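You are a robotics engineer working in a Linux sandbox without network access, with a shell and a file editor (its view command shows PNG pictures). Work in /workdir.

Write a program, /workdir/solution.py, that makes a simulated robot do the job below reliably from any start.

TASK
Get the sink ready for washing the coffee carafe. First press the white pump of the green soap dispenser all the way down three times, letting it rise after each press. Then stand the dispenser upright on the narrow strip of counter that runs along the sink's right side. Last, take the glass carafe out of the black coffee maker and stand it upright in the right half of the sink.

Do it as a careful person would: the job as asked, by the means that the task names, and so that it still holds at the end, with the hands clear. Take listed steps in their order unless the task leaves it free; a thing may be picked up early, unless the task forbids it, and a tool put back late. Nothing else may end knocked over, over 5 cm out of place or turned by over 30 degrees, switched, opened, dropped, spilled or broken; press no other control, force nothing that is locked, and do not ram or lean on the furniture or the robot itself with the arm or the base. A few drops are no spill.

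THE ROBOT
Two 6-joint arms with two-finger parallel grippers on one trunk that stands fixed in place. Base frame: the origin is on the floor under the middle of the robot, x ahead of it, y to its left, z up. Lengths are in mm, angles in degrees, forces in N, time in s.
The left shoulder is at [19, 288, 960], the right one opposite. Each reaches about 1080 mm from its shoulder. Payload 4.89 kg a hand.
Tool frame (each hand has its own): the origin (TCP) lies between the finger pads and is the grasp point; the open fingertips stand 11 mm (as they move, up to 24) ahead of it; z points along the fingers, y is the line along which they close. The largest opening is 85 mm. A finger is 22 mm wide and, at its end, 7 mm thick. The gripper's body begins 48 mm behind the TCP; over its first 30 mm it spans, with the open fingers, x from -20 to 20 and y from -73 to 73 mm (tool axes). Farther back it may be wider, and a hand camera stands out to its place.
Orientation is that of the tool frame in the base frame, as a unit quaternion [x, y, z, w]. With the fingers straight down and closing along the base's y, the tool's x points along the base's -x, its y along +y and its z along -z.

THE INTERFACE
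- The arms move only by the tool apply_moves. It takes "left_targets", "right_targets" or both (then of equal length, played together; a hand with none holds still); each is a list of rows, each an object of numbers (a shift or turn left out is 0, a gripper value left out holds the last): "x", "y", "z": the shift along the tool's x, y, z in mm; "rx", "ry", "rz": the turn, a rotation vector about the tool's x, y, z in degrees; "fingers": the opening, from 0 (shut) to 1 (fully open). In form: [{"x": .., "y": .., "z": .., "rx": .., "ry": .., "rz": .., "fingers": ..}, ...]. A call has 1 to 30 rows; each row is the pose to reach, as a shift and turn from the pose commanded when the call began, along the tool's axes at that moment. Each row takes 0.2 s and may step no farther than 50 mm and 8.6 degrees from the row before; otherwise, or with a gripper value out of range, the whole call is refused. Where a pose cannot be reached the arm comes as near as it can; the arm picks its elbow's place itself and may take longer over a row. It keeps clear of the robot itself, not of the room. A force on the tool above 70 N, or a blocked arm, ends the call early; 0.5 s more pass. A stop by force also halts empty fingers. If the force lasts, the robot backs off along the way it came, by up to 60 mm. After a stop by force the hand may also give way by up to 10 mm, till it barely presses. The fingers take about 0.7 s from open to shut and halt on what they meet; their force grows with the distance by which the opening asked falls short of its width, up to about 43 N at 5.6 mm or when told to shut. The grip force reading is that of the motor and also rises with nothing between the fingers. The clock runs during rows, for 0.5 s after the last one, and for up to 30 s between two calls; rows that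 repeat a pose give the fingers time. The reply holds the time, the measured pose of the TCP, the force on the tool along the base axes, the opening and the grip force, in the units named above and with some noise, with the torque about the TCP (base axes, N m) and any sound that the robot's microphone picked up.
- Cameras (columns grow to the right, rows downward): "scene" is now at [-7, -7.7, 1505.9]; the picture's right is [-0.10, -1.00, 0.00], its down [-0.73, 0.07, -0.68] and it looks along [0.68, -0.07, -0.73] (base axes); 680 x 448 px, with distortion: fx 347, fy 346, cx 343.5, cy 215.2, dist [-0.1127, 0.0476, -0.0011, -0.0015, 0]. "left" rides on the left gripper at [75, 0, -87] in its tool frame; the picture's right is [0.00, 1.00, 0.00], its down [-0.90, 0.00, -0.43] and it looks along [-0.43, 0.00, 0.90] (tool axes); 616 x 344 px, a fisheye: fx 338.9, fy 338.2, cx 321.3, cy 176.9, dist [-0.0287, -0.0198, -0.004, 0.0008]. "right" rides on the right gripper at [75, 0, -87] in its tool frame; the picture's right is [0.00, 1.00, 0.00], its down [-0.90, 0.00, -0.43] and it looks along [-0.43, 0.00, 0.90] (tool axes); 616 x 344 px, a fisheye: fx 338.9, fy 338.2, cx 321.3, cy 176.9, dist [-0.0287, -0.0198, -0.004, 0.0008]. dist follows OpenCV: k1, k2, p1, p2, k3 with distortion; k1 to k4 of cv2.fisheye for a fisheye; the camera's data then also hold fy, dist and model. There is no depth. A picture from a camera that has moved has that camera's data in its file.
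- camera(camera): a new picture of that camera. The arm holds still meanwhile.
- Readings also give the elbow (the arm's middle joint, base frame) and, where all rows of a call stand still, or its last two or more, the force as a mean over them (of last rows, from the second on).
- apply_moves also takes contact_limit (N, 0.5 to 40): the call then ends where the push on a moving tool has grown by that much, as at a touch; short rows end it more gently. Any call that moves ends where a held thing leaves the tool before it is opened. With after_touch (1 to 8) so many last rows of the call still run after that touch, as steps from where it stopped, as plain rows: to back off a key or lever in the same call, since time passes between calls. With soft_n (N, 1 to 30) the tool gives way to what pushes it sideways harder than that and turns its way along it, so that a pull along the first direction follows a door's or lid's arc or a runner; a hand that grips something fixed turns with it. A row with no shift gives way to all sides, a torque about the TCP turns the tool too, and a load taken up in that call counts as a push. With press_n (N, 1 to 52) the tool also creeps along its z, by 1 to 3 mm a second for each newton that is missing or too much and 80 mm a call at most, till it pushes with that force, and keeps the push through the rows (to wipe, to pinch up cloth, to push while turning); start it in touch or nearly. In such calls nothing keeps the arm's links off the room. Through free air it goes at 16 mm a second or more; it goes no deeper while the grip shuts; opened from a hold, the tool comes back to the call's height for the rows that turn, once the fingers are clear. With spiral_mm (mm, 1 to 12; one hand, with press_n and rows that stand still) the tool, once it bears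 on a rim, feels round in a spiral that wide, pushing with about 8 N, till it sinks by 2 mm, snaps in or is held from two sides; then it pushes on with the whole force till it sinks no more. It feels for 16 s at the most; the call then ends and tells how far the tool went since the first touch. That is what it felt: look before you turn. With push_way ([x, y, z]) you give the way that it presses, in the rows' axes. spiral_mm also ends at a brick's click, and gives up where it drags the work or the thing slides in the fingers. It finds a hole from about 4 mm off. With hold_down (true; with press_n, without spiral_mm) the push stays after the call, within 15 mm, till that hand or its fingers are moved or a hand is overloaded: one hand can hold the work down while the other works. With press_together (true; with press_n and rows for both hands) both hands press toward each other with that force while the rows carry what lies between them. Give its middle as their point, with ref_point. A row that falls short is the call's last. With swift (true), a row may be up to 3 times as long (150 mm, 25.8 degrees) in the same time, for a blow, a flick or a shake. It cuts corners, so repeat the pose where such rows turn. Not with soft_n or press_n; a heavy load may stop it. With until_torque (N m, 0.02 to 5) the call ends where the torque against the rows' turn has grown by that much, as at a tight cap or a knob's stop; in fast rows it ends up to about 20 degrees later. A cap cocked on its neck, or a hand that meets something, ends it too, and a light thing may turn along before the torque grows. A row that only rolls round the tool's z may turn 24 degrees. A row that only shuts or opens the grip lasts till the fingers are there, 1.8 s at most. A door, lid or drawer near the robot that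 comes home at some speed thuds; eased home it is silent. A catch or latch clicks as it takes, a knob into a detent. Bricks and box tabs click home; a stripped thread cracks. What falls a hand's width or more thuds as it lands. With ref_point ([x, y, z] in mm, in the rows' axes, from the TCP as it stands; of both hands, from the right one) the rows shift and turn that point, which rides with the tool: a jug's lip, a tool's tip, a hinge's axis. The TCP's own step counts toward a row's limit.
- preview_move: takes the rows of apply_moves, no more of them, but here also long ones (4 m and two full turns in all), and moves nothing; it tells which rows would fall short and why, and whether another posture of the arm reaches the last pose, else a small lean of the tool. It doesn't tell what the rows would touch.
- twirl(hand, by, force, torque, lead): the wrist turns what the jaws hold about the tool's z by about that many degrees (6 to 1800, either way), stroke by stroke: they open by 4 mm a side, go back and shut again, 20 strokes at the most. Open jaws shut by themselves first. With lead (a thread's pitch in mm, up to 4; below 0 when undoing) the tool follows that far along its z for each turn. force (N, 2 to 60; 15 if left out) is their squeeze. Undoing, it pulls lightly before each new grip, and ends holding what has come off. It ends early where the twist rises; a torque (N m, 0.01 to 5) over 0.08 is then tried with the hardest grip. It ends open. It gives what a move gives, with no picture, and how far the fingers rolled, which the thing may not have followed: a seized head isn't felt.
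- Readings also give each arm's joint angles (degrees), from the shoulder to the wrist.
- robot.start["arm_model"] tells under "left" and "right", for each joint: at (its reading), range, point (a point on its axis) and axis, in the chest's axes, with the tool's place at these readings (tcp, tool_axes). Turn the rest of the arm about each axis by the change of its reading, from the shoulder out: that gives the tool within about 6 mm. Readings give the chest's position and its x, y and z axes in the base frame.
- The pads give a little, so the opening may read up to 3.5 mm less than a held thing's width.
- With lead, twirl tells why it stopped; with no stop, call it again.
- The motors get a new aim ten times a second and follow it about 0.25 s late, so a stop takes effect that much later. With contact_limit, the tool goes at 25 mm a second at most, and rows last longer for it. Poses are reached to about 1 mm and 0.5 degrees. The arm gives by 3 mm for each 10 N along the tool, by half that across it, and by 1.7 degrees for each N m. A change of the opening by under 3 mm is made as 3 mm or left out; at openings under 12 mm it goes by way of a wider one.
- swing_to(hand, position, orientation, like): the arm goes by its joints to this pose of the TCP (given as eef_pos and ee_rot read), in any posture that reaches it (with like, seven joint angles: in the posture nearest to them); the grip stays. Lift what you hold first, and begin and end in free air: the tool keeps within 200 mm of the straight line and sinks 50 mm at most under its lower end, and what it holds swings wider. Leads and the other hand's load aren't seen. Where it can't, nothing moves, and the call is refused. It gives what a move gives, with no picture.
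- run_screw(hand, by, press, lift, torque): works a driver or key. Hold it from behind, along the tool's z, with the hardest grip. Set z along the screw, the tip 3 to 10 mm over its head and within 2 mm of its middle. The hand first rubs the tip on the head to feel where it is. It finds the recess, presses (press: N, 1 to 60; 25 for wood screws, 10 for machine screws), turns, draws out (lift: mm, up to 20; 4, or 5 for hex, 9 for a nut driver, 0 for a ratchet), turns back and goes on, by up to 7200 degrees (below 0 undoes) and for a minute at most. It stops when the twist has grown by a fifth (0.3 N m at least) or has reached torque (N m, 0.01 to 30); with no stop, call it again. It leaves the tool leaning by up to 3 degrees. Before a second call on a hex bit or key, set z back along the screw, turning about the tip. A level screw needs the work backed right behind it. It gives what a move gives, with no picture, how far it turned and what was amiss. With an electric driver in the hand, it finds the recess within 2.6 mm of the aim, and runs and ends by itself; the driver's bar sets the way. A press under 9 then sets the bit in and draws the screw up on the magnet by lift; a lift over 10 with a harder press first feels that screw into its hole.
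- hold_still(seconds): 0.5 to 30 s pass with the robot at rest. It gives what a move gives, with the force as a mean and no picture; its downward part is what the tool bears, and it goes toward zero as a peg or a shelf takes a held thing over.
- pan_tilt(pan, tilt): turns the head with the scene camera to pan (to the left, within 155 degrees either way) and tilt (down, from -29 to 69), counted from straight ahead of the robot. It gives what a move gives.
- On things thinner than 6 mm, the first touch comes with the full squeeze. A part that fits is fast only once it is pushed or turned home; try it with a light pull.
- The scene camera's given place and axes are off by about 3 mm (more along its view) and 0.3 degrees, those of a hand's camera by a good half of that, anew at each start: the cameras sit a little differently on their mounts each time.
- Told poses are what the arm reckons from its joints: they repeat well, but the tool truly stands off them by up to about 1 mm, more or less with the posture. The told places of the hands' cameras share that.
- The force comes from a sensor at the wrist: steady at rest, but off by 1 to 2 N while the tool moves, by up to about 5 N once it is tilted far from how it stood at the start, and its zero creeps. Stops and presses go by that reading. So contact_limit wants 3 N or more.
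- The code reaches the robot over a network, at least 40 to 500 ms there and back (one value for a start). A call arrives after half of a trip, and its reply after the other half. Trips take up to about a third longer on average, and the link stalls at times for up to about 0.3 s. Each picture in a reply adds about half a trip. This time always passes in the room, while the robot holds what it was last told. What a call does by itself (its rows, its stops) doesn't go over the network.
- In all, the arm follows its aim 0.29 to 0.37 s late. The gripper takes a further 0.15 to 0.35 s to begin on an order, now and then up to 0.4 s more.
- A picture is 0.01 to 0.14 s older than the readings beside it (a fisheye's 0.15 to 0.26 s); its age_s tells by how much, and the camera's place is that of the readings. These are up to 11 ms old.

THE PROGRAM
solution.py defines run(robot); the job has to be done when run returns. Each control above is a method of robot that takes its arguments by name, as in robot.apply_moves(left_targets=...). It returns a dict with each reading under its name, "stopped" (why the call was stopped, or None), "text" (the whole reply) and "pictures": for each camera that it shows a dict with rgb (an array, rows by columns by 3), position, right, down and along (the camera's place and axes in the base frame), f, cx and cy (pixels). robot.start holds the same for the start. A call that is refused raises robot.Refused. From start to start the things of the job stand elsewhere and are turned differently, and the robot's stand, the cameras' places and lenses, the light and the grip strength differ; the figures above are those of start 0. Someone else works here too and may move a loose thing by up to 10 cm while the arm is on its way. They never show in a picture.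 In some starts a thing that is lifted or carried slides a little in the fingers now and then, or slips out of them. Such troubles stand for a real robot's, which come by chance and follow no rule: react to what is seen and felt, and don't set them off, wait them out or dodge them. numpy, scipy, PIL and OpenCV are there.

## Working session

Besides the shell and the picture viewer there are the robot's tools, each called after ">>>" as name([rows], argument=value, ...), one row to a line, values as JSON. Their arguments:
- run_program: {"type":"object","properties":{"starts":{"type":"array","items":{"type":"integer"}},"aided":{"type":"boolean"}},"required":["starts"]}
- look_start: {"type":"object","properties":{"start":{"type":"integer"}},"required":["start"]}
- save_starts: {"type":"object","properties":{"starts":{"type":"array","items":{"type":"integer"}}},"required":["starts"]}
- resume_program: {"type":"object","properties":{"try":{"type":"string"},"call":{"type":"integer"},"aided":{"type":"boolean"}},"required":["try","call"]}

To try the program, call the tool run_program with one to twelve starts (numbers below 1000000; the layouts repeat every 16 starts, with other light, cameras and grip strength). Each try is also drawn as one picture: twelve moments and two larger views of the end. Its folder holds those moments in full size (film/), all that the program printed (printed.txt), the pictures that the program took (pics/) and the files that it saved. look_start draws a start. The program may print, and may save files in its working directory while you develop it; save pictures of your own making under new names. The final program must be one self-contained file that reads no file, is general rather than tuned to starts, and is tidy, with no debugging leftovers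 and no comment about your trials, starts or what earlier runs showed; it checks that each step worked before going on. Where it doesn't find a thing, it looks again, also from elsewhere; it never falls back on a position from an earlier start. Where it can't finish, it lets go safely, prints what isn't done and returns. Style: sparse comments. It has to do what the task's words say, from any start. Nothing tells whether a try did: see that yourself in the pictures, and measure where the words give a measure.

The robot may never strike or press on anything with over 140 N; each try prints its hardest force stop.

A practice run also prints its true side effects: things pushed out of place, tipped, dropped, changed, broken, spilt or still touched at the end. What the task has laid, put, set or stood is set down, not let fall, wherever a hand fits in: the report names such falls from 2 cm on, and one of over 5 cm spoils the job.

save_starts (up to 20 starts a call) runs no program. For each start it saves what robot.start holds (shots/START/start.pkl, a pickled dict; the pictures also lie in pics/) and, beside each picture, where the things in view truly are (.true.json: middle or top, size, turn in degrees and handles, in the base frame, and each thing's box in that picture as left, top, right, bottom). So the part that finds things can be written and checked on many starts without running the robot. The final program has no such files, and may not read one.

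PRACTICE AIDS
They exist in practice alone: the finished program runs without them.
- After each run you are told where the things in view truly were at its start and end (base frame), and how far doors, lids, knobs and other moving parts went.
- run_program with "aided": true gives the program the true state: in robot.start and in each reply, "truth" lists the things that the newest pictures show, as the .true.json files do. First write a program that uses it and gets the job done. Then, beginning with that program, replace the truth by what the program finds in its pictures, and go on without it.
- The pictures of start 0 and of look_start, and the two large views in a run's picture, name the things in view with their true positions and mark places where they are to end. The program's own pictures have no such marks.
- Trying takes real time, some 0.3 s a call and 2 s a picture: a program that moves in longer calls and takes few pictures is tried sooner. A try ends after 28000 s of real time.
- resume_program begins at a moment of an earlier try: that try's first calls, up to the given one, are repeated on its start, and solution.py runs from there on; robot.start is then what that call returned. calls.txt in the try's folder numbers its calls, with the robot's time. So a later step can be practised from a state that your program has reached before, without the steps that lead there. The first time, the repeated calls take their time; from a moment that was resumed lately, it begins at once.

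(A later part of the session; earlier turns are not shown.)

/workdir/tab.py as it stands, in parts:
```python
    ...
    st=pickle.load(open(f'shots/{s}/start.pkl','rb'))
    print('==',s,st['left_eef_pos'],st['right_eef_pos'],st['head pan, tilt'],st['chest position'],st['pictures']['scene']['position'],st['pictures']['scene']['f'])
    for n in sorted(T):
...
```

View /workdir/pics/sc0.png

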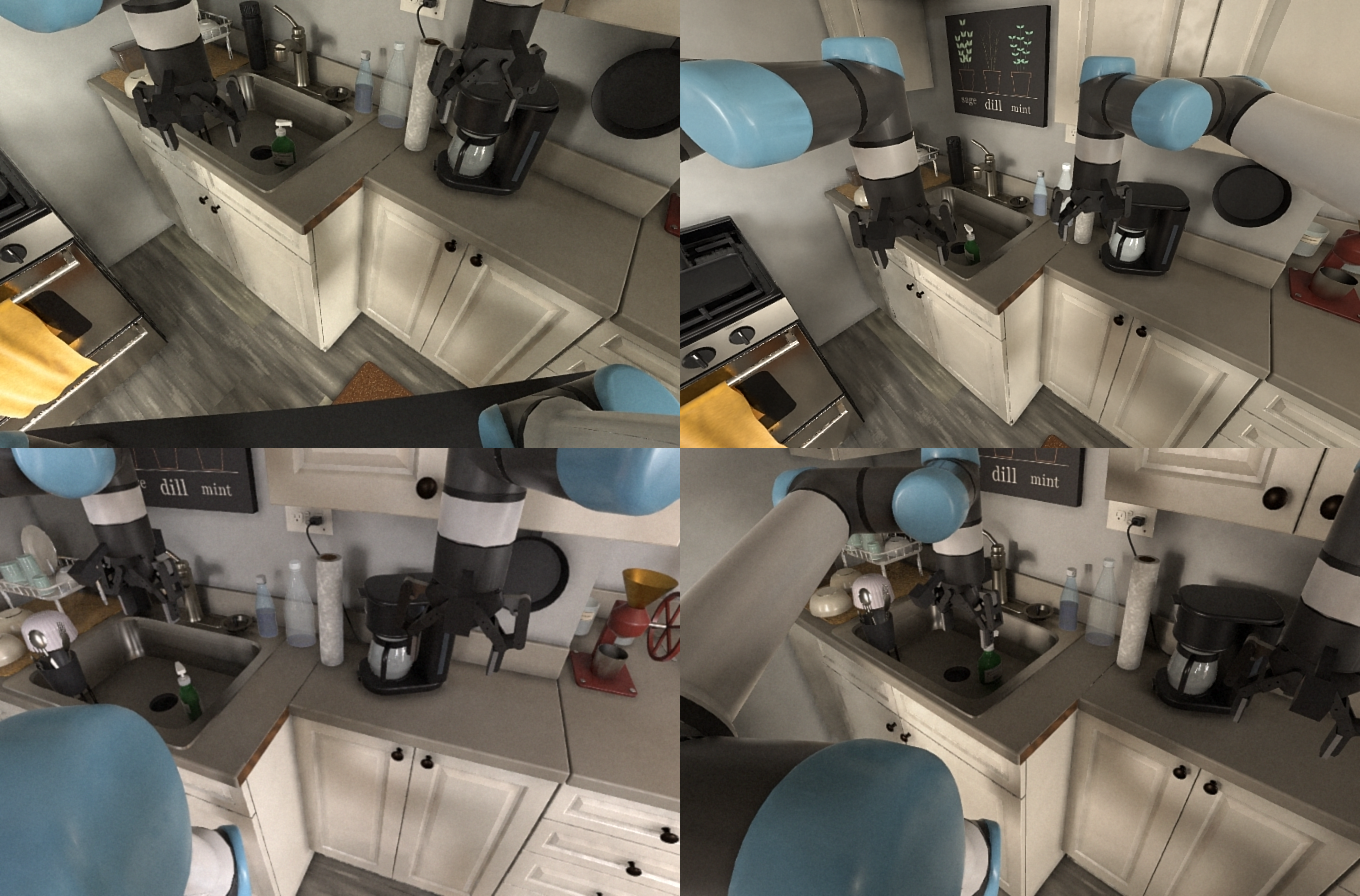

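View /workdir/pics/sc1.png

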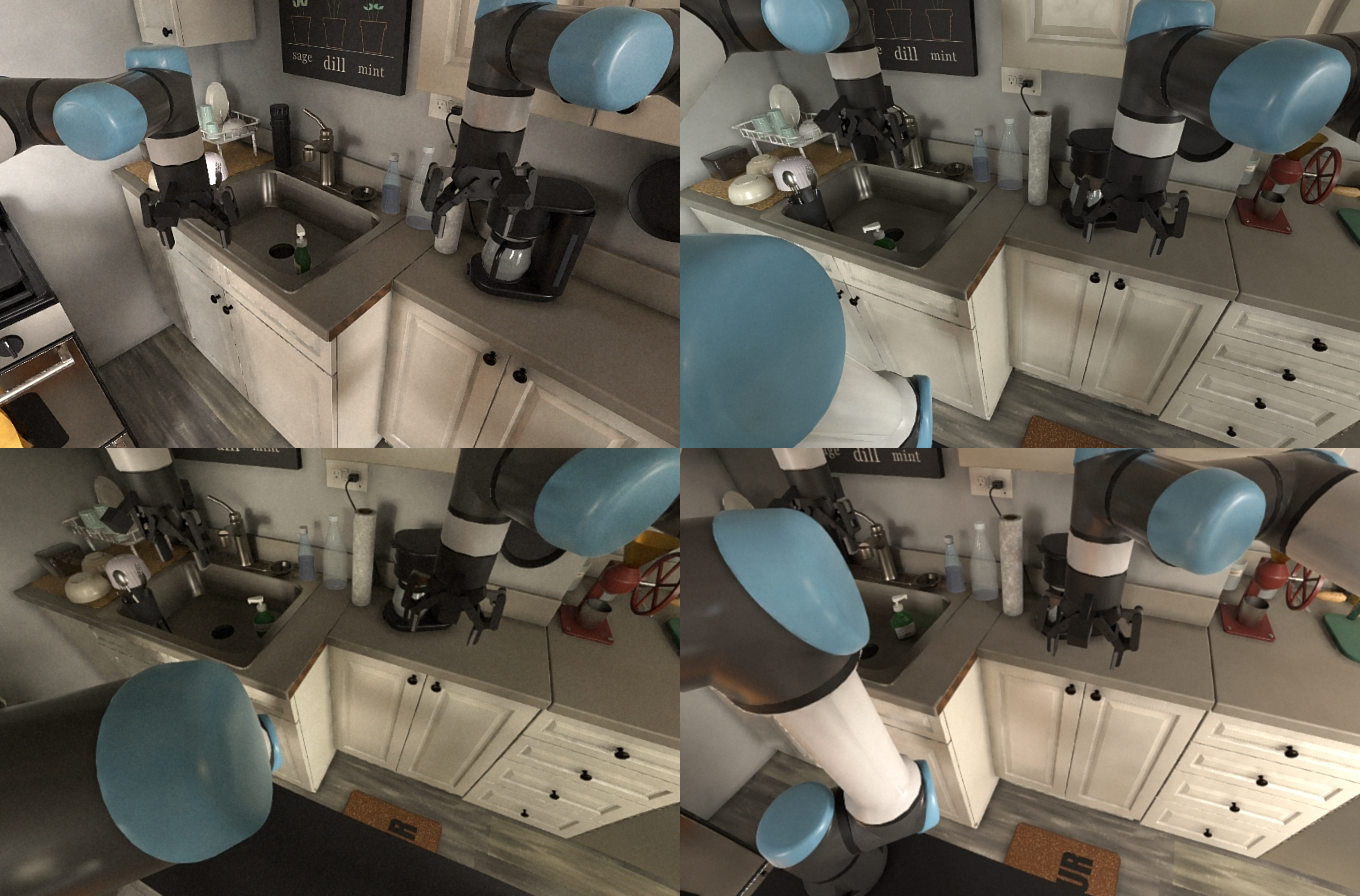

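View /workdir/pics/sc2.png

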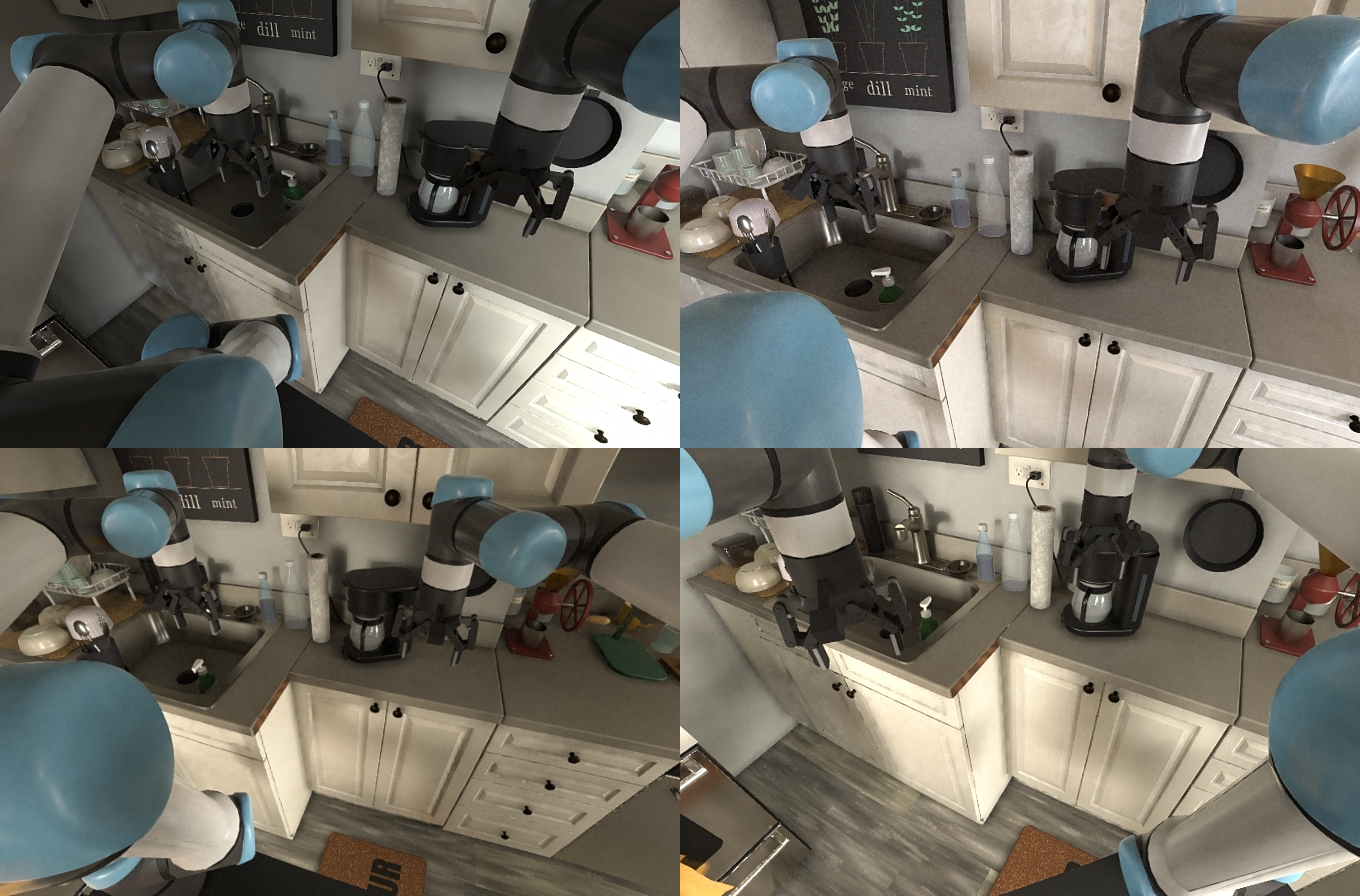

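View /workdir/pics/sc3.png

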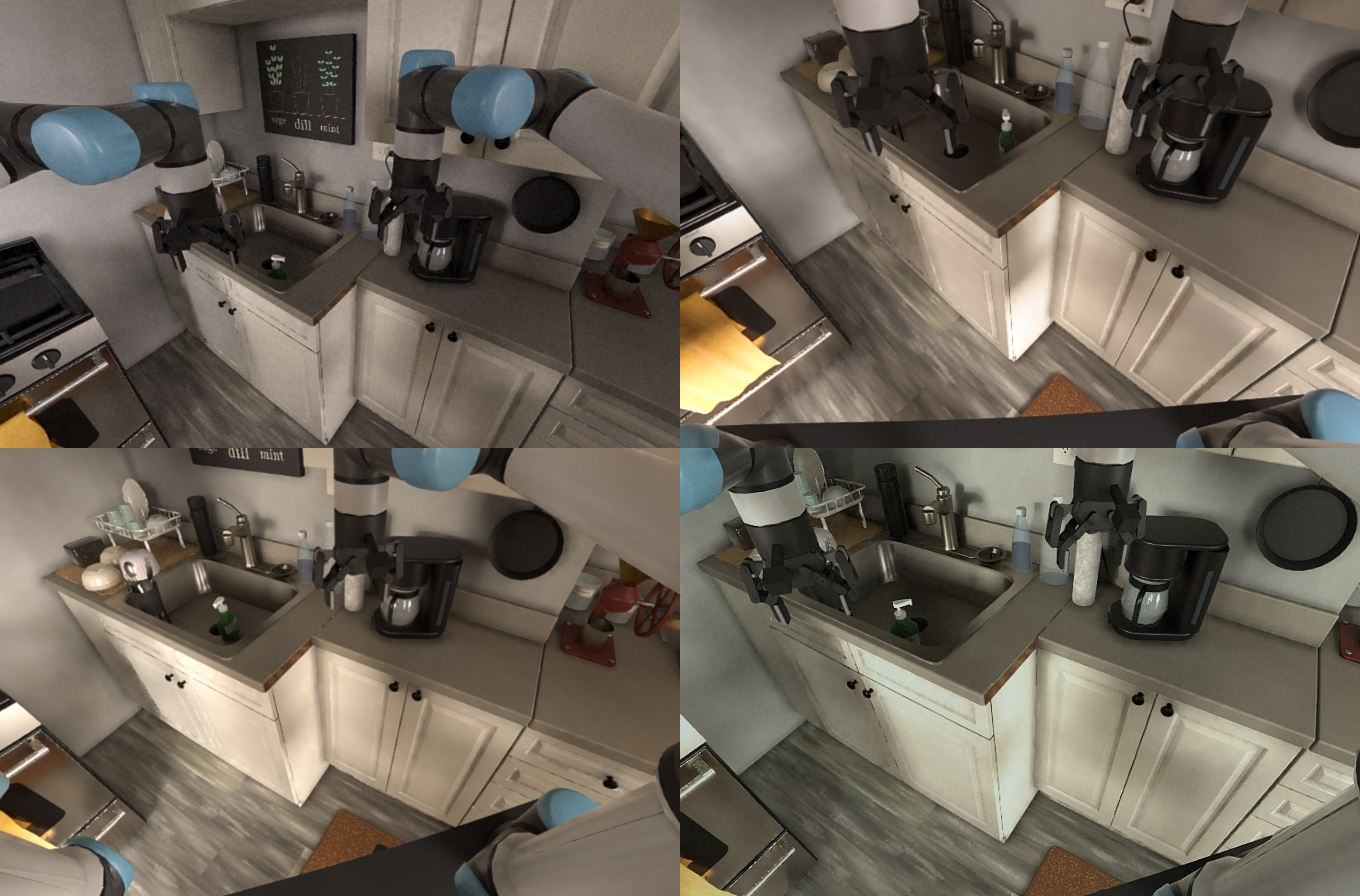

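```bash
mkdir -p /workdir/dev && cd /workdir/dev && cat > base.py <<'E'
import numpy as np
import cv2
from scipy.spatial.transform import Rotation as Rot, Slerp

UP = np.array([0.0, 0.0, 1.0])
CAM_AT = np.array([75.0, 0.0, -87.0])
CAM_ALONG = np.array([-0.4289, 0.0, 0.9034])

def unit(v):
    v = np.asarray(v, float)
    return v / np.linalg.norm(v)

def heading(deg):
    return np.array([np.cos(np.radians(deg)), np.sin(np.radians(deg)), 0.0])

def turn(axis, deg):
    return Rot.from_rotvec(unit(axis) * np.radians(deg)).as_matrix()

def tool_axes(azimuth, lean, roll=0.0):
    """Fingers leaning from straight down toward the azimuth; at roll 0 the camera trails."""
    h = heading(azimuth)
    c, s = np.cos(np.radians(lean)), np.sin(np.radians(lean))
    z = s * h - c * UP
    x = -c * h - s * UP
    return np.column_stack([x, np.cross(z, x), z]) @ turn(UP, roll)

SIDE = {"left": 1.0, "right": -1.0}
LIM = np.array([[-170, 170], [-95, 112], [2, 164], [-66, 273], [-170, 170], [-175, 175]], float)

def ik(hand, p, R, flip=1):
    s = SIDE[hand]
    M = np.array([1, s, 1.0])
    w = (p - 242.0 * R[:, 2]) * M - [60, 420, 960]
    z = R[:, 2] * M
    x = R[:, 0] * M
    d = np.hypot(w[0], w[1])
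    if d < 140:
        return None
    az = np.arctan2(w[1], w[0]) + np.arcsin(134 / d)
    er = np.array([np.cos(az), np.sin(az), 0])
    et = np.array([-er[1], er[0], 0])
    a = np.cross(z, et)
    n = np.linalg.norm(a)
    if n < 1e-3:
        return None
    a = a / n * flip
    q6 = np.arctan2(n * flip, -z @ et)
    pitch = np.arctan2(-a[2], a @ er)
    w1 = w - 100 * a
    r, h = w1 @ er, w1[2]
    c = (r * r + h * h - 425.0 ** 2 - 392.0 ** 2) / (2 * 425 * 392)
    if abs(c) > 1:
        return None
    q4 = np.arccos(c)
    q2 = np.arctan2(r, h) - np.arctan2(392 * np.sin(q4), 425 + 392 * c)
    q5 = (np.degrees(q2 + q4 - pitch) + 76) % 360 - 76
    q7 = np.arctan2(np.cross(-a, x) @ -z, -a @ x)
    return np.array([-np.degrees(az), np.degrees(q2), np.degrees(q4), q5, np.degrees(q6), np.degrees(q7)])

def project(pic, P):
    d = np.asarray(P, float) - np.asarray(pic["position"])
    X, Y, Z = d @ np.asarray(pic["right"]), d @ np.asarray(pic["down"]), d @ np.asarray(pic["along"])
    k = pic["dist"]
    if pic["model"] == "fisheye":
        r = np.hypot(X, Y) + 1e-9
        t = np.arctan2(r, Z)
        t2 = t * t
        g = t * (1 + t2 * (k[0] + t2 * (k[1] + t2 * (k[2] + t2 * k[3])))) / r
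        x, y = X * g, Y * g
        ok = t < 1.25
    else:
        ok = Z > 1
        Z = np.where(ok, Z, 1)
        a, b = X / Z, Y / Z
        r2 = a * a + b * b
        g = 1 + r2 * (k[0] + r2 * (k[1] + r2 * k[4]))
        x = a * g + 2 * k[2] * a * b + k[3] * (r2 + 2 * a * a)
        y = b * g + k[2] * (r2 + 2 * b * b) + 2 * k[3] * a * b
        ok = ok & (r2 < 2.6)
    uv = np.stack([pic["f"] * x + pic["cx"], pic["fy"] * y + pic["cy"]], -1)
    return np.where(ok[..., None], uv, -1e4)

def rays(pic, uv):
    uv = np.asarray(uv, float).reshape(-1, 1, 2)
    K = np.array([[pic["f"], 0, pic["cx"]], [0, pic["fy"], pic["cy"]], [0, 0, 1]])
    D = np.asarray(pic["dist"], float)
    if pic["model"] == "fisheye":
        n = cv2.fisheye.undistortPoints(uv, K, D)[:, 0]
    else:
        n = cv2.undistortPointsIter(uv, K, D, None, None, (cv2.TERM_CRITERIA_COUNT, 20, 0))[:, 0]
    d = n[:, :1] * np.asarray(pic["right"]) + n[:, 1:] * np.asarray(pic["down"]) + np.asarray(pic["along"])
    return d / np.linalg.norm(d, axis=1, keepdims=True)

def on_level(pic, uv, z):
    d = rays(pic, uv)
    o = np.asarray(pic["position"])
    return o + d * ((z - o[2]) / d[:, 2])[:, None]
E
cat > util.py <<'E'
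from base import *
import json, pickle, glob, os
def truth(s):
    T={}
    for c in ['scene','left','right']:
        for t in json.load(open(f'/workdir/shots/{s}/pics/000_{c}.true.json'))['things']:
            T.setdefault(t['name'],t)
    return T
def kframe(s):
    t=truth(s%16)['sink counter']
    return np.array([t['top'][0],t['top'][1],0.0]), t['yaw']+90
def k2b(s,P):
    o,a=kframe(s); return o+np.asarray(P,float)@turn(UP,a).T
def b2k(s,P):
    o,a=kframe(s); return (np.asarray(P,float)-o)@turn(UP,a)
def start(s): return pickle.load(open(f'/workdir/shots/{s}/start.pkl','rb'))
def loadpic(path):
    path=path.replace('.png','')
    p=json.load(open(path+'.json'))
    p['rgb']=cv2.imread(path+'.png')[:,:,::-1].copy()
    for k in ['position','right','down','along','dist']: p[k]=np.array(p[k],float)
    return p
def tok(s,p):
    o,a=kframe(s); R=turn(UP,a); q=dict(p)
    q['position']=(p['position']-o)@R
    for k in ['right','down','along']: q[k]=p[k]@R
    return q
def save(name,rgb): cv2.imwrite('/workdir/pics/'+name+'.png',np.ascontiguousarray(rgb[:,:,::-1]) if rgb.ndim==3 else rgb)
def grid(ims,n):
    h=max(i.shape[0] for i in ims); w=max(i.shape[1] for i in ims)
    ims=[np.pad(i,((0,h-i.shape[0]),(0,w-i.shape[1]),(0,0))) for i in ims]
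    while len(ims)%n: ims.append(np.zeros_like(ims[0]))
    return np.vstack([np.hstack(ims[i:i+n]) for i in range(0,len(ims),n)])
E
python3 - <<'E'
from util import *
np.set_printoptions(precision=1,suppress=True)
for s in [0,2,7,11]:
    st=start(s)
    for h in SIDE:
        print(h,ik(h,np.array(st[h+'_eef_pos']),Rot.from_quat(st[h+'_ee_rot']).as_matrix()),st[h+'_joint angles'])
for s in range(16):
    T=truth(s); o,a=kframe(s)
    print(s,a,'robot',b2k(s,[0,0,0]),'disp',b2k(s,T['soap dispenser']['centre']),(T['soap dispenser']['yaw']-a+180)%360-180,'car',b2k(s,T['coffee carafe']['centre']), 'reach',[round(np.hypot(*(np.array(T['soap dispenser']['centre'][:2])-[60,420*k]))) for k in (1,-1)])
# orthophotos
ims=[]
for s in [2,4,9,15]:
    p=tok(s,start(s)['pictures']['scene'])
    U,V=np.meshgrid(np.arange(500,-350,-2.),np.arange(900,-900,-2.),indexing='ij')
    uv=project(p,np.stack([U,V,U*0+910],-1)).astype(np.float32)
    im=cv2.remap(p['rgb'],uv[...,0],uv[...,1],cv2.INTER_CUBIC)
    for u in range(-300,500,100):
        for v in range(-800,900,100):
            cv2.circle(im,((900-v)//2,(500-u)//2),2 if u==v==0 else 1,(255,0,0) if u==0 or v==0 else (0,255,255),-1)
    ims.append(im)
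save('o',grid(ims,2))
E
```

```text
left [17.4 -5.3 86.2 80.8 90.  17.4] [17.4, -5.3, 0.0, 86.2, 80.8, 90.0, 17.4]
right [  7.5 -13.9  86.2  72.2  89.9   7.5] [7.5, -13.9, 0.0, 86.2, 72.3, 89.9, 7.6]
left [-39.  -22.6  93.7  71.2  89.9 -39. ] [-39.0, -22.5, 0.0, 93.7, 71.2, 90.0, -39.0]
right [40.6  9.5 62.7 72.3 90.1 40.6] [40.6, 9.6, 0.0, 62.7, 72.3, 90.0, 40.6]
left [-41.   -4.4  80.3  75.9  90.1 -41.3] [-41.1, -4.4, 0.0, 80.3, 75.8, 90.1, -41.2]
right [43.5 10.8 73.3 84.2 89.9 43.3] [43.5, 10.9, 0.0, 73.3, 84.2, 89.9, 43.4]
left [31.  -3.7 82.1 78.3 90.  31. ] [31.0, -3.7, 0.0, 82.1, 78.3, 90.0, 31.0]
right [-5.9 -7.7 88.  80.4 90.  -6. ] [-5.8, -7.7, 0.0, 88.0, 80.3, 90.0, -5.9]
0 -45.0 robot [-530.3 -465.3    0. ] disp [ 67.2 268.  828. ] 123.0 car [ 196.6 -280.   997. ] reach [939, 1021]
1 -45.0 robot [-579.8 -465.3    0. ] disp [ 27.6 256.7 828. ] -107.0 car [ 198. -280.  997.] reach [943, 1013]
2 0.0 robot [-530. -465.    0.] disp [ 52. 251. 828.] -126.0 car [ 197. -280.  997.] reach [600, 1250]
3 0.0 robot [-580. -465.    0.] disp [103. 271. 828.] 172.0 car [ 197. -280.  997.] reach [699, 1313]
4 -45.0 robot [-579.8 -465.3    0. ] disp [ 19.8 229.1 828. ] -123.0 car [ 198. -280.  997.] reach [925, 984]
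5 0.0 robot [-630. -415.    0.] disp [-67. 289. 828.] -39.0 car [ 197. -280.  997.] reach [578, 1231]
6 0.0 robot [-530. -415.    0.] disp [112. 205. 828.] -58.0 car [ 197. -280.  997.] reach [615, 1192]
7 0.0 robot [-580. -465.    0.] disp [177. 285. 828.] 145.0 car [ 197. -280.  997.] reach [771, 1362]
8 0.0 robot [-530. -465.    0.] disp [154. 200. 828.] -86.0 car [ 197. -280.  997.] reach [670, 1252]
9 0.0 robot [-580. -465.    0.] disp [  7. 186. 828.] -56.0 car [ 197. -280.  997.] reach [575, 1194]
10 0.0 robot [-580. -465.    0.] disp [ -8. 216. 828.] 11.0 car [ 197. -280.  997.] reach [575, 1214]
11 -45.0 robot [-630.  -464.6    0. ] disp [ 67.2 201.5 828. ] -170.0 car [ 197.3 -279.3  997. ] reach [1006, 988]
12 -45.0 robot [-630.  -464.6    0. ] disp [-47.4 218.5 828. ] 111.0 car [ 197.3 -279.3  997. ] reach [905, 969]
13 -45.0 robot [-530.3 -465.3    0. ] disp [143.5 214.3 828. ] -131.0 car [ 196.6 -280.   997. ] reach [989, 992]
14 -45.0 robot [-579.8 -514.8    0. ] disp [ 44.5 306.2 828. ] 16.0 car [ 197.3 -279.3  997. ] reach [1002, 1113]
15 -45.0 robot [-630.  -415.1    0. ] disp [-37.5 309.  828. ] 142.0 car [ 197.3 -279.3  997. ] reach [930, 1011]
```

View /workdir/pics/o.png

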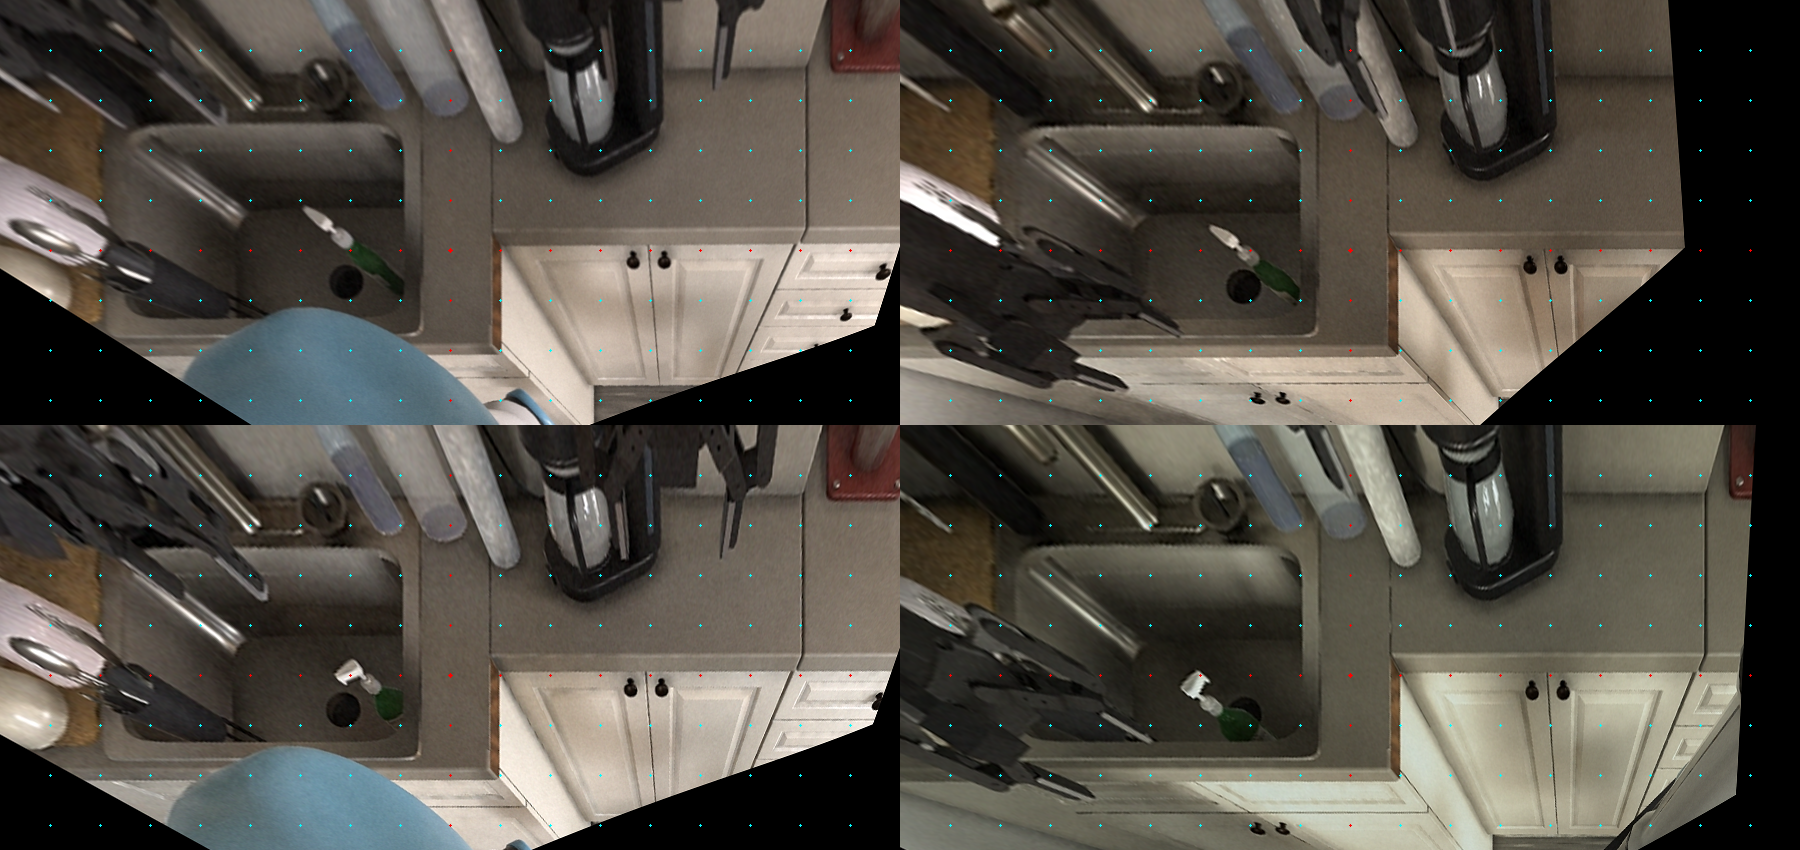

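```bash
cd /workdir/dev && cat > move0.py <<'E'

class Arm:
    def __init__(self, robot, hand):
        self.robot, self.hand, self.r = robot, hand, robot.start
    @property
    def p(self): return np.array(self.r[self.hand + "_eef_pos"], float)
    @property
    def R(self): return Rot.from_quat(self.r[self.hand + "_ee_rot"]).as_matrix()
    def go(self, p, R=None, fingers=None, step=40.0, astep=7.0, hold=0, **kw):
        R = self.R if R is None else R
        while True:
            d = self.R.T @ (np.asarray(p, float) - self.p)
            w = np.degrees(Rot.from_matrix(self.R.T @ R).as_rotvec())
            n = max(1, int(np.ceil(max(np.linalg.norm(d) / step, np.linalg.norm(w) / astep))))
            rows = []
            for i in range(1, min(n, 30 - hold) + 1):
                row = dict(zip(("x", "y", "z", "rx", "ry", "rz"), map(float, np.r_[d, w] * i / n)))
                if fingers is not None: row["fingers"] = fingers
                rows.append(row)
            rows += rows[-1:] * hold
            self.r = self.robot.apply_moves(**{self.hand + "_targets": rows}, **kw)
            if self.r["stopped"]: print("STOP", self.r["stopped"])
            if n <= 30 - hold or self.r["stopped"]: return self.r
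    def look(self):
        return self.robot.camera(camera=self.hand)

def view_pose(target, azimuth, pitch, dist, roll=0):
    """camera looks along azimuth, leaning pitch from straight down."""
    Rc = tool_axes(azimuth, pitch, roll)
    R = Rc @ turn([0, 1, 0], 25.4)
    cam = np.asarray(target, float) - Rc[:, 2] * dist
    return cam - R @ CAM_AT, R
E
cat > ex1.py <<'E'

def run(robot):
    T = robot.start["truth"]
    print(type(T), str(T)[:300])
    o = np.array([530., 465, 0])
    L, Rr = Arm(robot, "left"), Arm(robot, "right")
    r = L.go([450, 690, 1200], tool_axes(20, 0))
    print(r.keys(), r["text"], r["pictures"].keys())
    r = L.look(); print(r.keys(), r["text"])
    D = o + [52, 251, 860]
    for tgt, az, pi, d in [(o + [60, 300, 800], 0, 10, 520), (D, 0, 25, 330), (D, 0, 25, 220), (D, 50, 40, 260), (D, 90, 45, 260), (D, -40, 40, 260), (o + [200, 350, 1000], 0, 60, 450)]:
        p, R = view_pose(tgt, az, pi, d)
        print(p, ik("left", p, R))
        L.go(p, R); L.look()
    L.go([350, 600, 1250], tool_axes(20, 0))
    C = o + [170, -280, 1000]
    for tgt, az, pi, d in [(C, 0, 50, 400), (C, 0, 70, 280), (C, 40, 70, 280), (C, 70, 65, 280), (C, 0, 60, 320), (C, -30, 65, 280)]:
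        p, R = view_pose(tgt, az, pi, d)
        print(p, ik("right", p, R))
        Rr.go(p, R); Rr.look()
    Rr.go([350, -200, 1250], tool_axes(20, 0))
    for tgt, az, pi, d in [(C, -45, 55, 330), (C, -60, 60, 300)]:
        p, R = view_pose(tgt, az, pi, d)
        print(p, ik("left", p, R))
        L.go(p, R); L.look()
    L.go([350, 600, 1250], tool_axes(20, 0))
    for pan, tilt in [(25, 30), (25, 5)]:
        r = robot.pan_tilt(pan=pan, tilt=tilt); print(r["pictures"].keys())
        robot.camera(camera="scene")
E
cat base.py move0.py ex1.py > ../solution.py
python3 - <<'E'
exec(open('/workdir/solution.py').read())
np.set_printoptions(precision=0,suppress=True)
o = np.array([530., 465, 0]);D = o + [52, 251, 860];C = o + [170, -280, 1000]
for h,l in [('left',[(o + [60, 300, 800], 0, 10, 520), (D, 0, 25, 330), (D, 0, 25, 220), (D, 50, 40, 260), (D, 90, 45, 260), (D, -40, 40, 260), (o + [200, 350, 1000], 0, 60, 450),(C, -45, 55, 330), (C, -60, 60, 300)]),('right',[(C, 0, 50, 400), (C, 0, 70, 280), (C, 40, 70, 280), (C, 70, 65, 280), (C, 0, 60, 320), (C, -30, 65, 280)])]:
    for a in l:
        p,R=view_pose(*a); print(h,p-o,R[:,2]*100,ik(h,p,R))
E
```

```text
left [  19.  300. 1208.] [-27.   0. -96.] [-44.  23.  51.  63. 101. -43.]
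left [ -13.  251. 1072.] [  -1.    0. -100.] [-47.   6.  94. 100.  90. -47.]
left [ 33. 251. 972.] [  -1.    0. -100.] [-44.  15.  98. 113.  90. -44.]
left [  5. 195. 994.] [ 16.  19. -97.] [-40.   2. 116. 132.  92.   9.]
left [ 52. 167. 987.] [  0.  34. -94.] [-28.  10. 107. 127. 107.  60.]
left [ -4. 298. 994.] [ 19. -16. -97.] [-56.  12. 100. 110.  75. -96.]
left [ -79.  350. 1196.] [ 57.   0. -82.] [-74.  -5.  96. 102.  57. -71.]
left [  55. -165. 1151.] [ 35. -35. -87.] [-13.  -9. 106. 114.  65. -54.]
left [  96. -151. 1121.] [ 28. -49. -82.] [-17.  -1. 102. 111.  56. -74.]
right [ -32. -280. 1209.] [ 42.   0. -91.] [ 50.  28.  53.  97. 109.  47.]
right [  21. -280. 1086.] [ 70.   0. -71.] [ 51.  30.  78. 140. 123.  41.]
right [  56. -376. 1086.] [ 54.  45. -71.] [ 32.  17. 100. 161.  84.  -6.]
right [ 122. -412. 1099.] [ 22.  60. -77.] [ 19.  21.  86. 135.  60. -44.]
right [   4. -280. 1131.] [ 57.   0. -82.] [ 50.  28.  69. 121. 116.  44.]
right [  48. -210. 1099.] [ 55. -32. -77.] [ 54.  55.  23.  84. 129.  82.]
```

```bash
cd /workdir/dev && sed -i 's/(C, 70, 65, 280)/(C, 55, 65, 340)/; s/(C, 40, 70, 280)/(C, 30, 70, 280)/' ex1.py && cat base.py move0.py ex1.py > ../solution.py
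```

```text
(no output)
```

>>> run_program(starts=[2], aided=true)

```text
start 2: the program ran to its end; ended at 47 s after 39 calls; force stops 0; side effects: none; picture: runs/003_start2/film.png
truly, at the start (base frame, mm): soap dispenser pump middle [588.0, 724.0, 918.0], slid to -0.0 (shut 0.0, open 13.0); soap dispenser middle [582.0, 716.0, 828.0], turned -126.0 degrees; sink counter top [530.0, 465.0, 910.0], turned -90.0 degrees; coffee carafe middle [727.0, 185.0, 997.0], turned -177.0 degrees; kitchen sink top [590.0, 689.0, 760.0], turned -90.0 degrees; coffee maker lid middle [765.0, 156.0, 1161.0], turned to -0.0 degrees (shut 0.0, open 58.0)
truly, at the end (base frame, mm): soap dispenser pump middle [588.0, 724.0, 918.0], slid to -0.0 (shut 0.0, open 13.0); soap dispenser middle [582.0, 716.0, 828.0], turned -126.0 degrees; sink counter top [530.0, 465.0, 910.0], turned -90.0 degrees; coffee carafe middle [727.0, 185.0, 997.0], turned -177.0 degrees
truly, parts that move: soap dispenser pump slides from 0 (shut) to 13 (open) mm: -0 at the start, -0 to -0 on the way, -0 at the end; coffee maker lid turns from 0 (shut) to 58 (open) degrees: -0 at the start, -0 to -0 on the way, -0 at the end; faucet lever turns from 0 (shut) to 28 (open) degrees: -0 at the start, -0 to -0 on the way, -0 at the end; coffee maker switch turns from 0 (shut) to 14 (open) degrees: -0 at the start, -0 to -0 on the way, -0 at the end; outlet reset button slides from 0 (shut) to 3 (open) mm: 3 at the start, 3 to 3 on the way, 3 at the end; outlet test button slides from 0 (shut) to 3 (open) mm: -0 at the start, -0 to -0 on the way, -0 at the end
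8, -31.0]
left_elbow: [45.0, 391.0, 1384.0]
right_eef_pos: [386.1, 35.4, 1256.9]
right_ee_rot: [0.0, 1.0, 0.0, 0.001]
right_force: [-0.5, 0.4, 0.8]
right_wrist_torque: [-0.06, -0.07, -0.01]
right_opening: 85.3
right_finger_force: 0.0
right_joint angles: [40.6, 9.6, 0.0, 62.7, 72.3, 90.0, 40.6]
right_elbow: [108.8, -369.1, 1378.9]
left joints allow a turn about the tool's z of: [140.0, -200.0]
chest position: [0.1, 0.0, 960.0]
chest axes: [[1.0, 0.0, 0.0], [0.0, 1.0, 0.0001], [0.0, -0.0001, 1.0]]
head pan, tilt: [20.2, 36.6] dict_keys([])
dict_keys(['stopped', 'text', 'taken', 'truth', 'pictures']) taken
[ 548.90672071  765.         1208.30702259] [-43.81199187  22.5997038   51.29408914  62.65186118 100.59368225
 -42.76640689]
[ 516.92677628  716.         1071.56009533] [-47.04989352   5.83669675  94.26672829  99.83087818  90.29277782
 -47.04919717]
[563.41478507 716.         971.86623875] [-43.60252429  15.04390075  98.41762204 113.17186396  90.2758594
 -43.60182699]
[535.32297718 660.37249036 993.88605925] [-40.25150921   1.846972   115.74661182 131.991591    92.44620012
   9.43946088]
[582.         631.99083242 987.04763245] [-28.48708894  10.08873726 107.26989449 126.99765958 107.14774193
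  60.05628231]
[526.37249036 762.67702282 993.88605925] [-55.96350657  11.8472661   99.88878192 110.18585245  75.48075219
 -96.16099281]
[ 451.42620176  815.         1195.97541682] [-73.83553693  -5.40696111  96.40020001 101.86464607  56.94834493
 -70.60109512]
[ 497.99135986  185.         1209.23256181] [ 49.70816566  27.61294036  52.94814243  97.0537197  108.51316493
  47.0020124 ]
[ 551.37533524  185.         1086.4808531 ] [ 50.73762472  30.27106966  77.73973731 139.97897544 122.9321976
  41.05887114]
[ 571.28726469  110.68766762 1086.4808531 ] [ 37.29025179  18.77033328  97.50481278 160.6426551   95.11185052
   5.20468137]
[ 588.20979925   25.34704763 1124.4623561 ] [ 21.67738486   9.83066609  98.71748296 143.20272892  69.50225145
 -26.86531759]
[ 534.00950425  185.         1130.97541682] [ 49.7506398   27.86464096  68.91265947 120.80103782 115.68358303
  44.19683296]
[ 578.30455137  255.26090003 1099.1052604 ] [ 53.79423614  55.47300704  23.38140964  83.9646454  129.32279887
  81.96733605]
[ 585.35316248  299.64683752 1150.67980512] [-12.98956765  -8.56664745 105.59926913 113.79091765  65.23870264
 -54.28578935]
[ 625.66500616  313.75198611 1120.97541682] [-17.10843568  -0.52077117 102.29950123 110.52851807  56.39042705
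 -74.46124479]
dict_keys([])
dict_keys([])
```

```bash
cd /workdir; ls runs/003_start2 runs/003_start2/pics | head -80; head -c 1500 runs/003_start2/printed.txt; head -8 runs/003_start2/calls.txt | cut -c1-300; cd dev; python3 - <<'E'
from util import *
f=sorted(glob.glob('/workdir/runs/003_start2/pics/*.png'))
L=[x for x in f if 'left' in x]; print(L)
save('o',grid([loadpic(x)['rgb'][::-1,::-1] for x in L[1:9]],2))
R=[x for x in f if 'right' in x]
save('o2',grid([loadpic(x)['rgb'][::-1,::-1] for x in R[1:]+L[9:]],2))
E
```

```text
runs/003_start2:
calls.txt
film
film.png
pics
printed.txt
solution.py

runs/003_start2/pics:
000_left.json
000_left.png
000_right.json
000_right.png
000_scene.json
000_scene.png
002_left.json
002_left.png
004_left.json
004_left.png
007_left.json
007_left.png
009_left.json
009_left.png
011_left.json
011_left.png
014_left.json
014_left.png
016_left.json
016_left.png
019_left.json
019_left.png
022_right.json
022_right.png
025_right.json
025_right.png
027_right.json
027_right.png
029_right.json
029_right.png
032_right.json
032_right.png
034_right.json
034_right.png
038_left.json
038_left.png
041_left.json
041_left.png
044_scene.json
044_scene.png
046_scene.json
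046_scene.png
<class 'list'> [{'name': 'soap dispenser pump', 'centre': [588.0, 724.0, 918.0], 'handles': [[582.0, 716.0, 925.0]], 'moves': 'slides', 'axis': [0.0, 0.0, -1.0], 'now': -0.0, 'shut_open': [0.0, 13.0]}, {'name': 'soap dispenser', 'centre': [582.0, 716.0, 828.0], 'size': [78.0, 50.0, 137.0], 'yaw': -126.0, 'tilt': 0
dict_keys(['stopped', 'text', 't', 'left_eef_pos', 'left_ee_rot', 'left_force', 'left_wrist_torque', 'left_opening', 'left_finger_force', 'left_joint angles', 'left_elbow', 'right_eef_pos', 'right_ee_rot', 'right_force', 'right_wrist_torque', 'right_opening', 'right_finger_force', 'right_joint angles', 'right_elbow', "left joints allow a turn about the tool's z of", 'chest position', 'chest axes', 'head pan, tilt', 'truth', 'pictures']) t: 1.7
left_eef_pos: [449.9, 690.0, 1200.0]
left_ee_rot: [-0.175, 0.984, -0.003, 0.0]
left_force: [-0.1, 0.0, 0.1]
left_wrist_torque: [0.0, -0.01, 0.01]
left_opening: 85.3
left_finger_force: 0.1
left_joint angles: [-51.2, -4.3, 0.0, 85.7, 81.2, 89.8, -31.0]
left_elbow: [45.0, 391.0, 1384.0]
right_eef_pos: [386.1, 35.4, 1256.9]
right_ee_rot: [0.0, 1.0, 0.0, 0.001]
right_force: [-0.5, 0.4, 0.8]
right_wrist_torque: [-0.06, -0.07, -0.01]
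right_opening: 85.3
right_finger_force: 0.0
right_joint angles: [40.6, 9.6, 0.0, 62.7, 72.3, 90.0, 40.6]
right_elbow: [108.8, -369.1, 1378.9]
left joints allow a turn about the tool's z of: [140.0, -200.0]
chest position: [0.1, 0.0, 960.0]
chest axes: [[1.0, 0.0, 0.0], [0.0, 1.0, 0.0001], [0.0, -0.0001, 1 1.7 s apply_moves
2 1.8 s camera
3 3.4 s apply_moves
4 3.5 s camera
5 5.1 s apply_moves
6 5.1 s camera
7 6.5 s apply_moves
8 6.5 s camera
['/workdir/runs/003_start2/pics/000_left.png', '/workdir/runs/003_start2/pics/002_left.png', '/workdir/runs/003_start2/pics/004_left.png', '/workdir/runs/003_start2/pics/007_left.png', '/workdir/runs/003_start2/pics/009_left.png', '/workdir/runs/003_start2/pics/011_left.png', '/workdir/runs/003_start2/pics/014_left.png', '/workdir/runs/003_start2/pics/016_left.png', '/workdir/runs/003_start2/pics/019_left.png', '/workdir/runs/003_start2/pics/038_left.png', '/workdir/runs/003_start2/pics/041_left.png']
```

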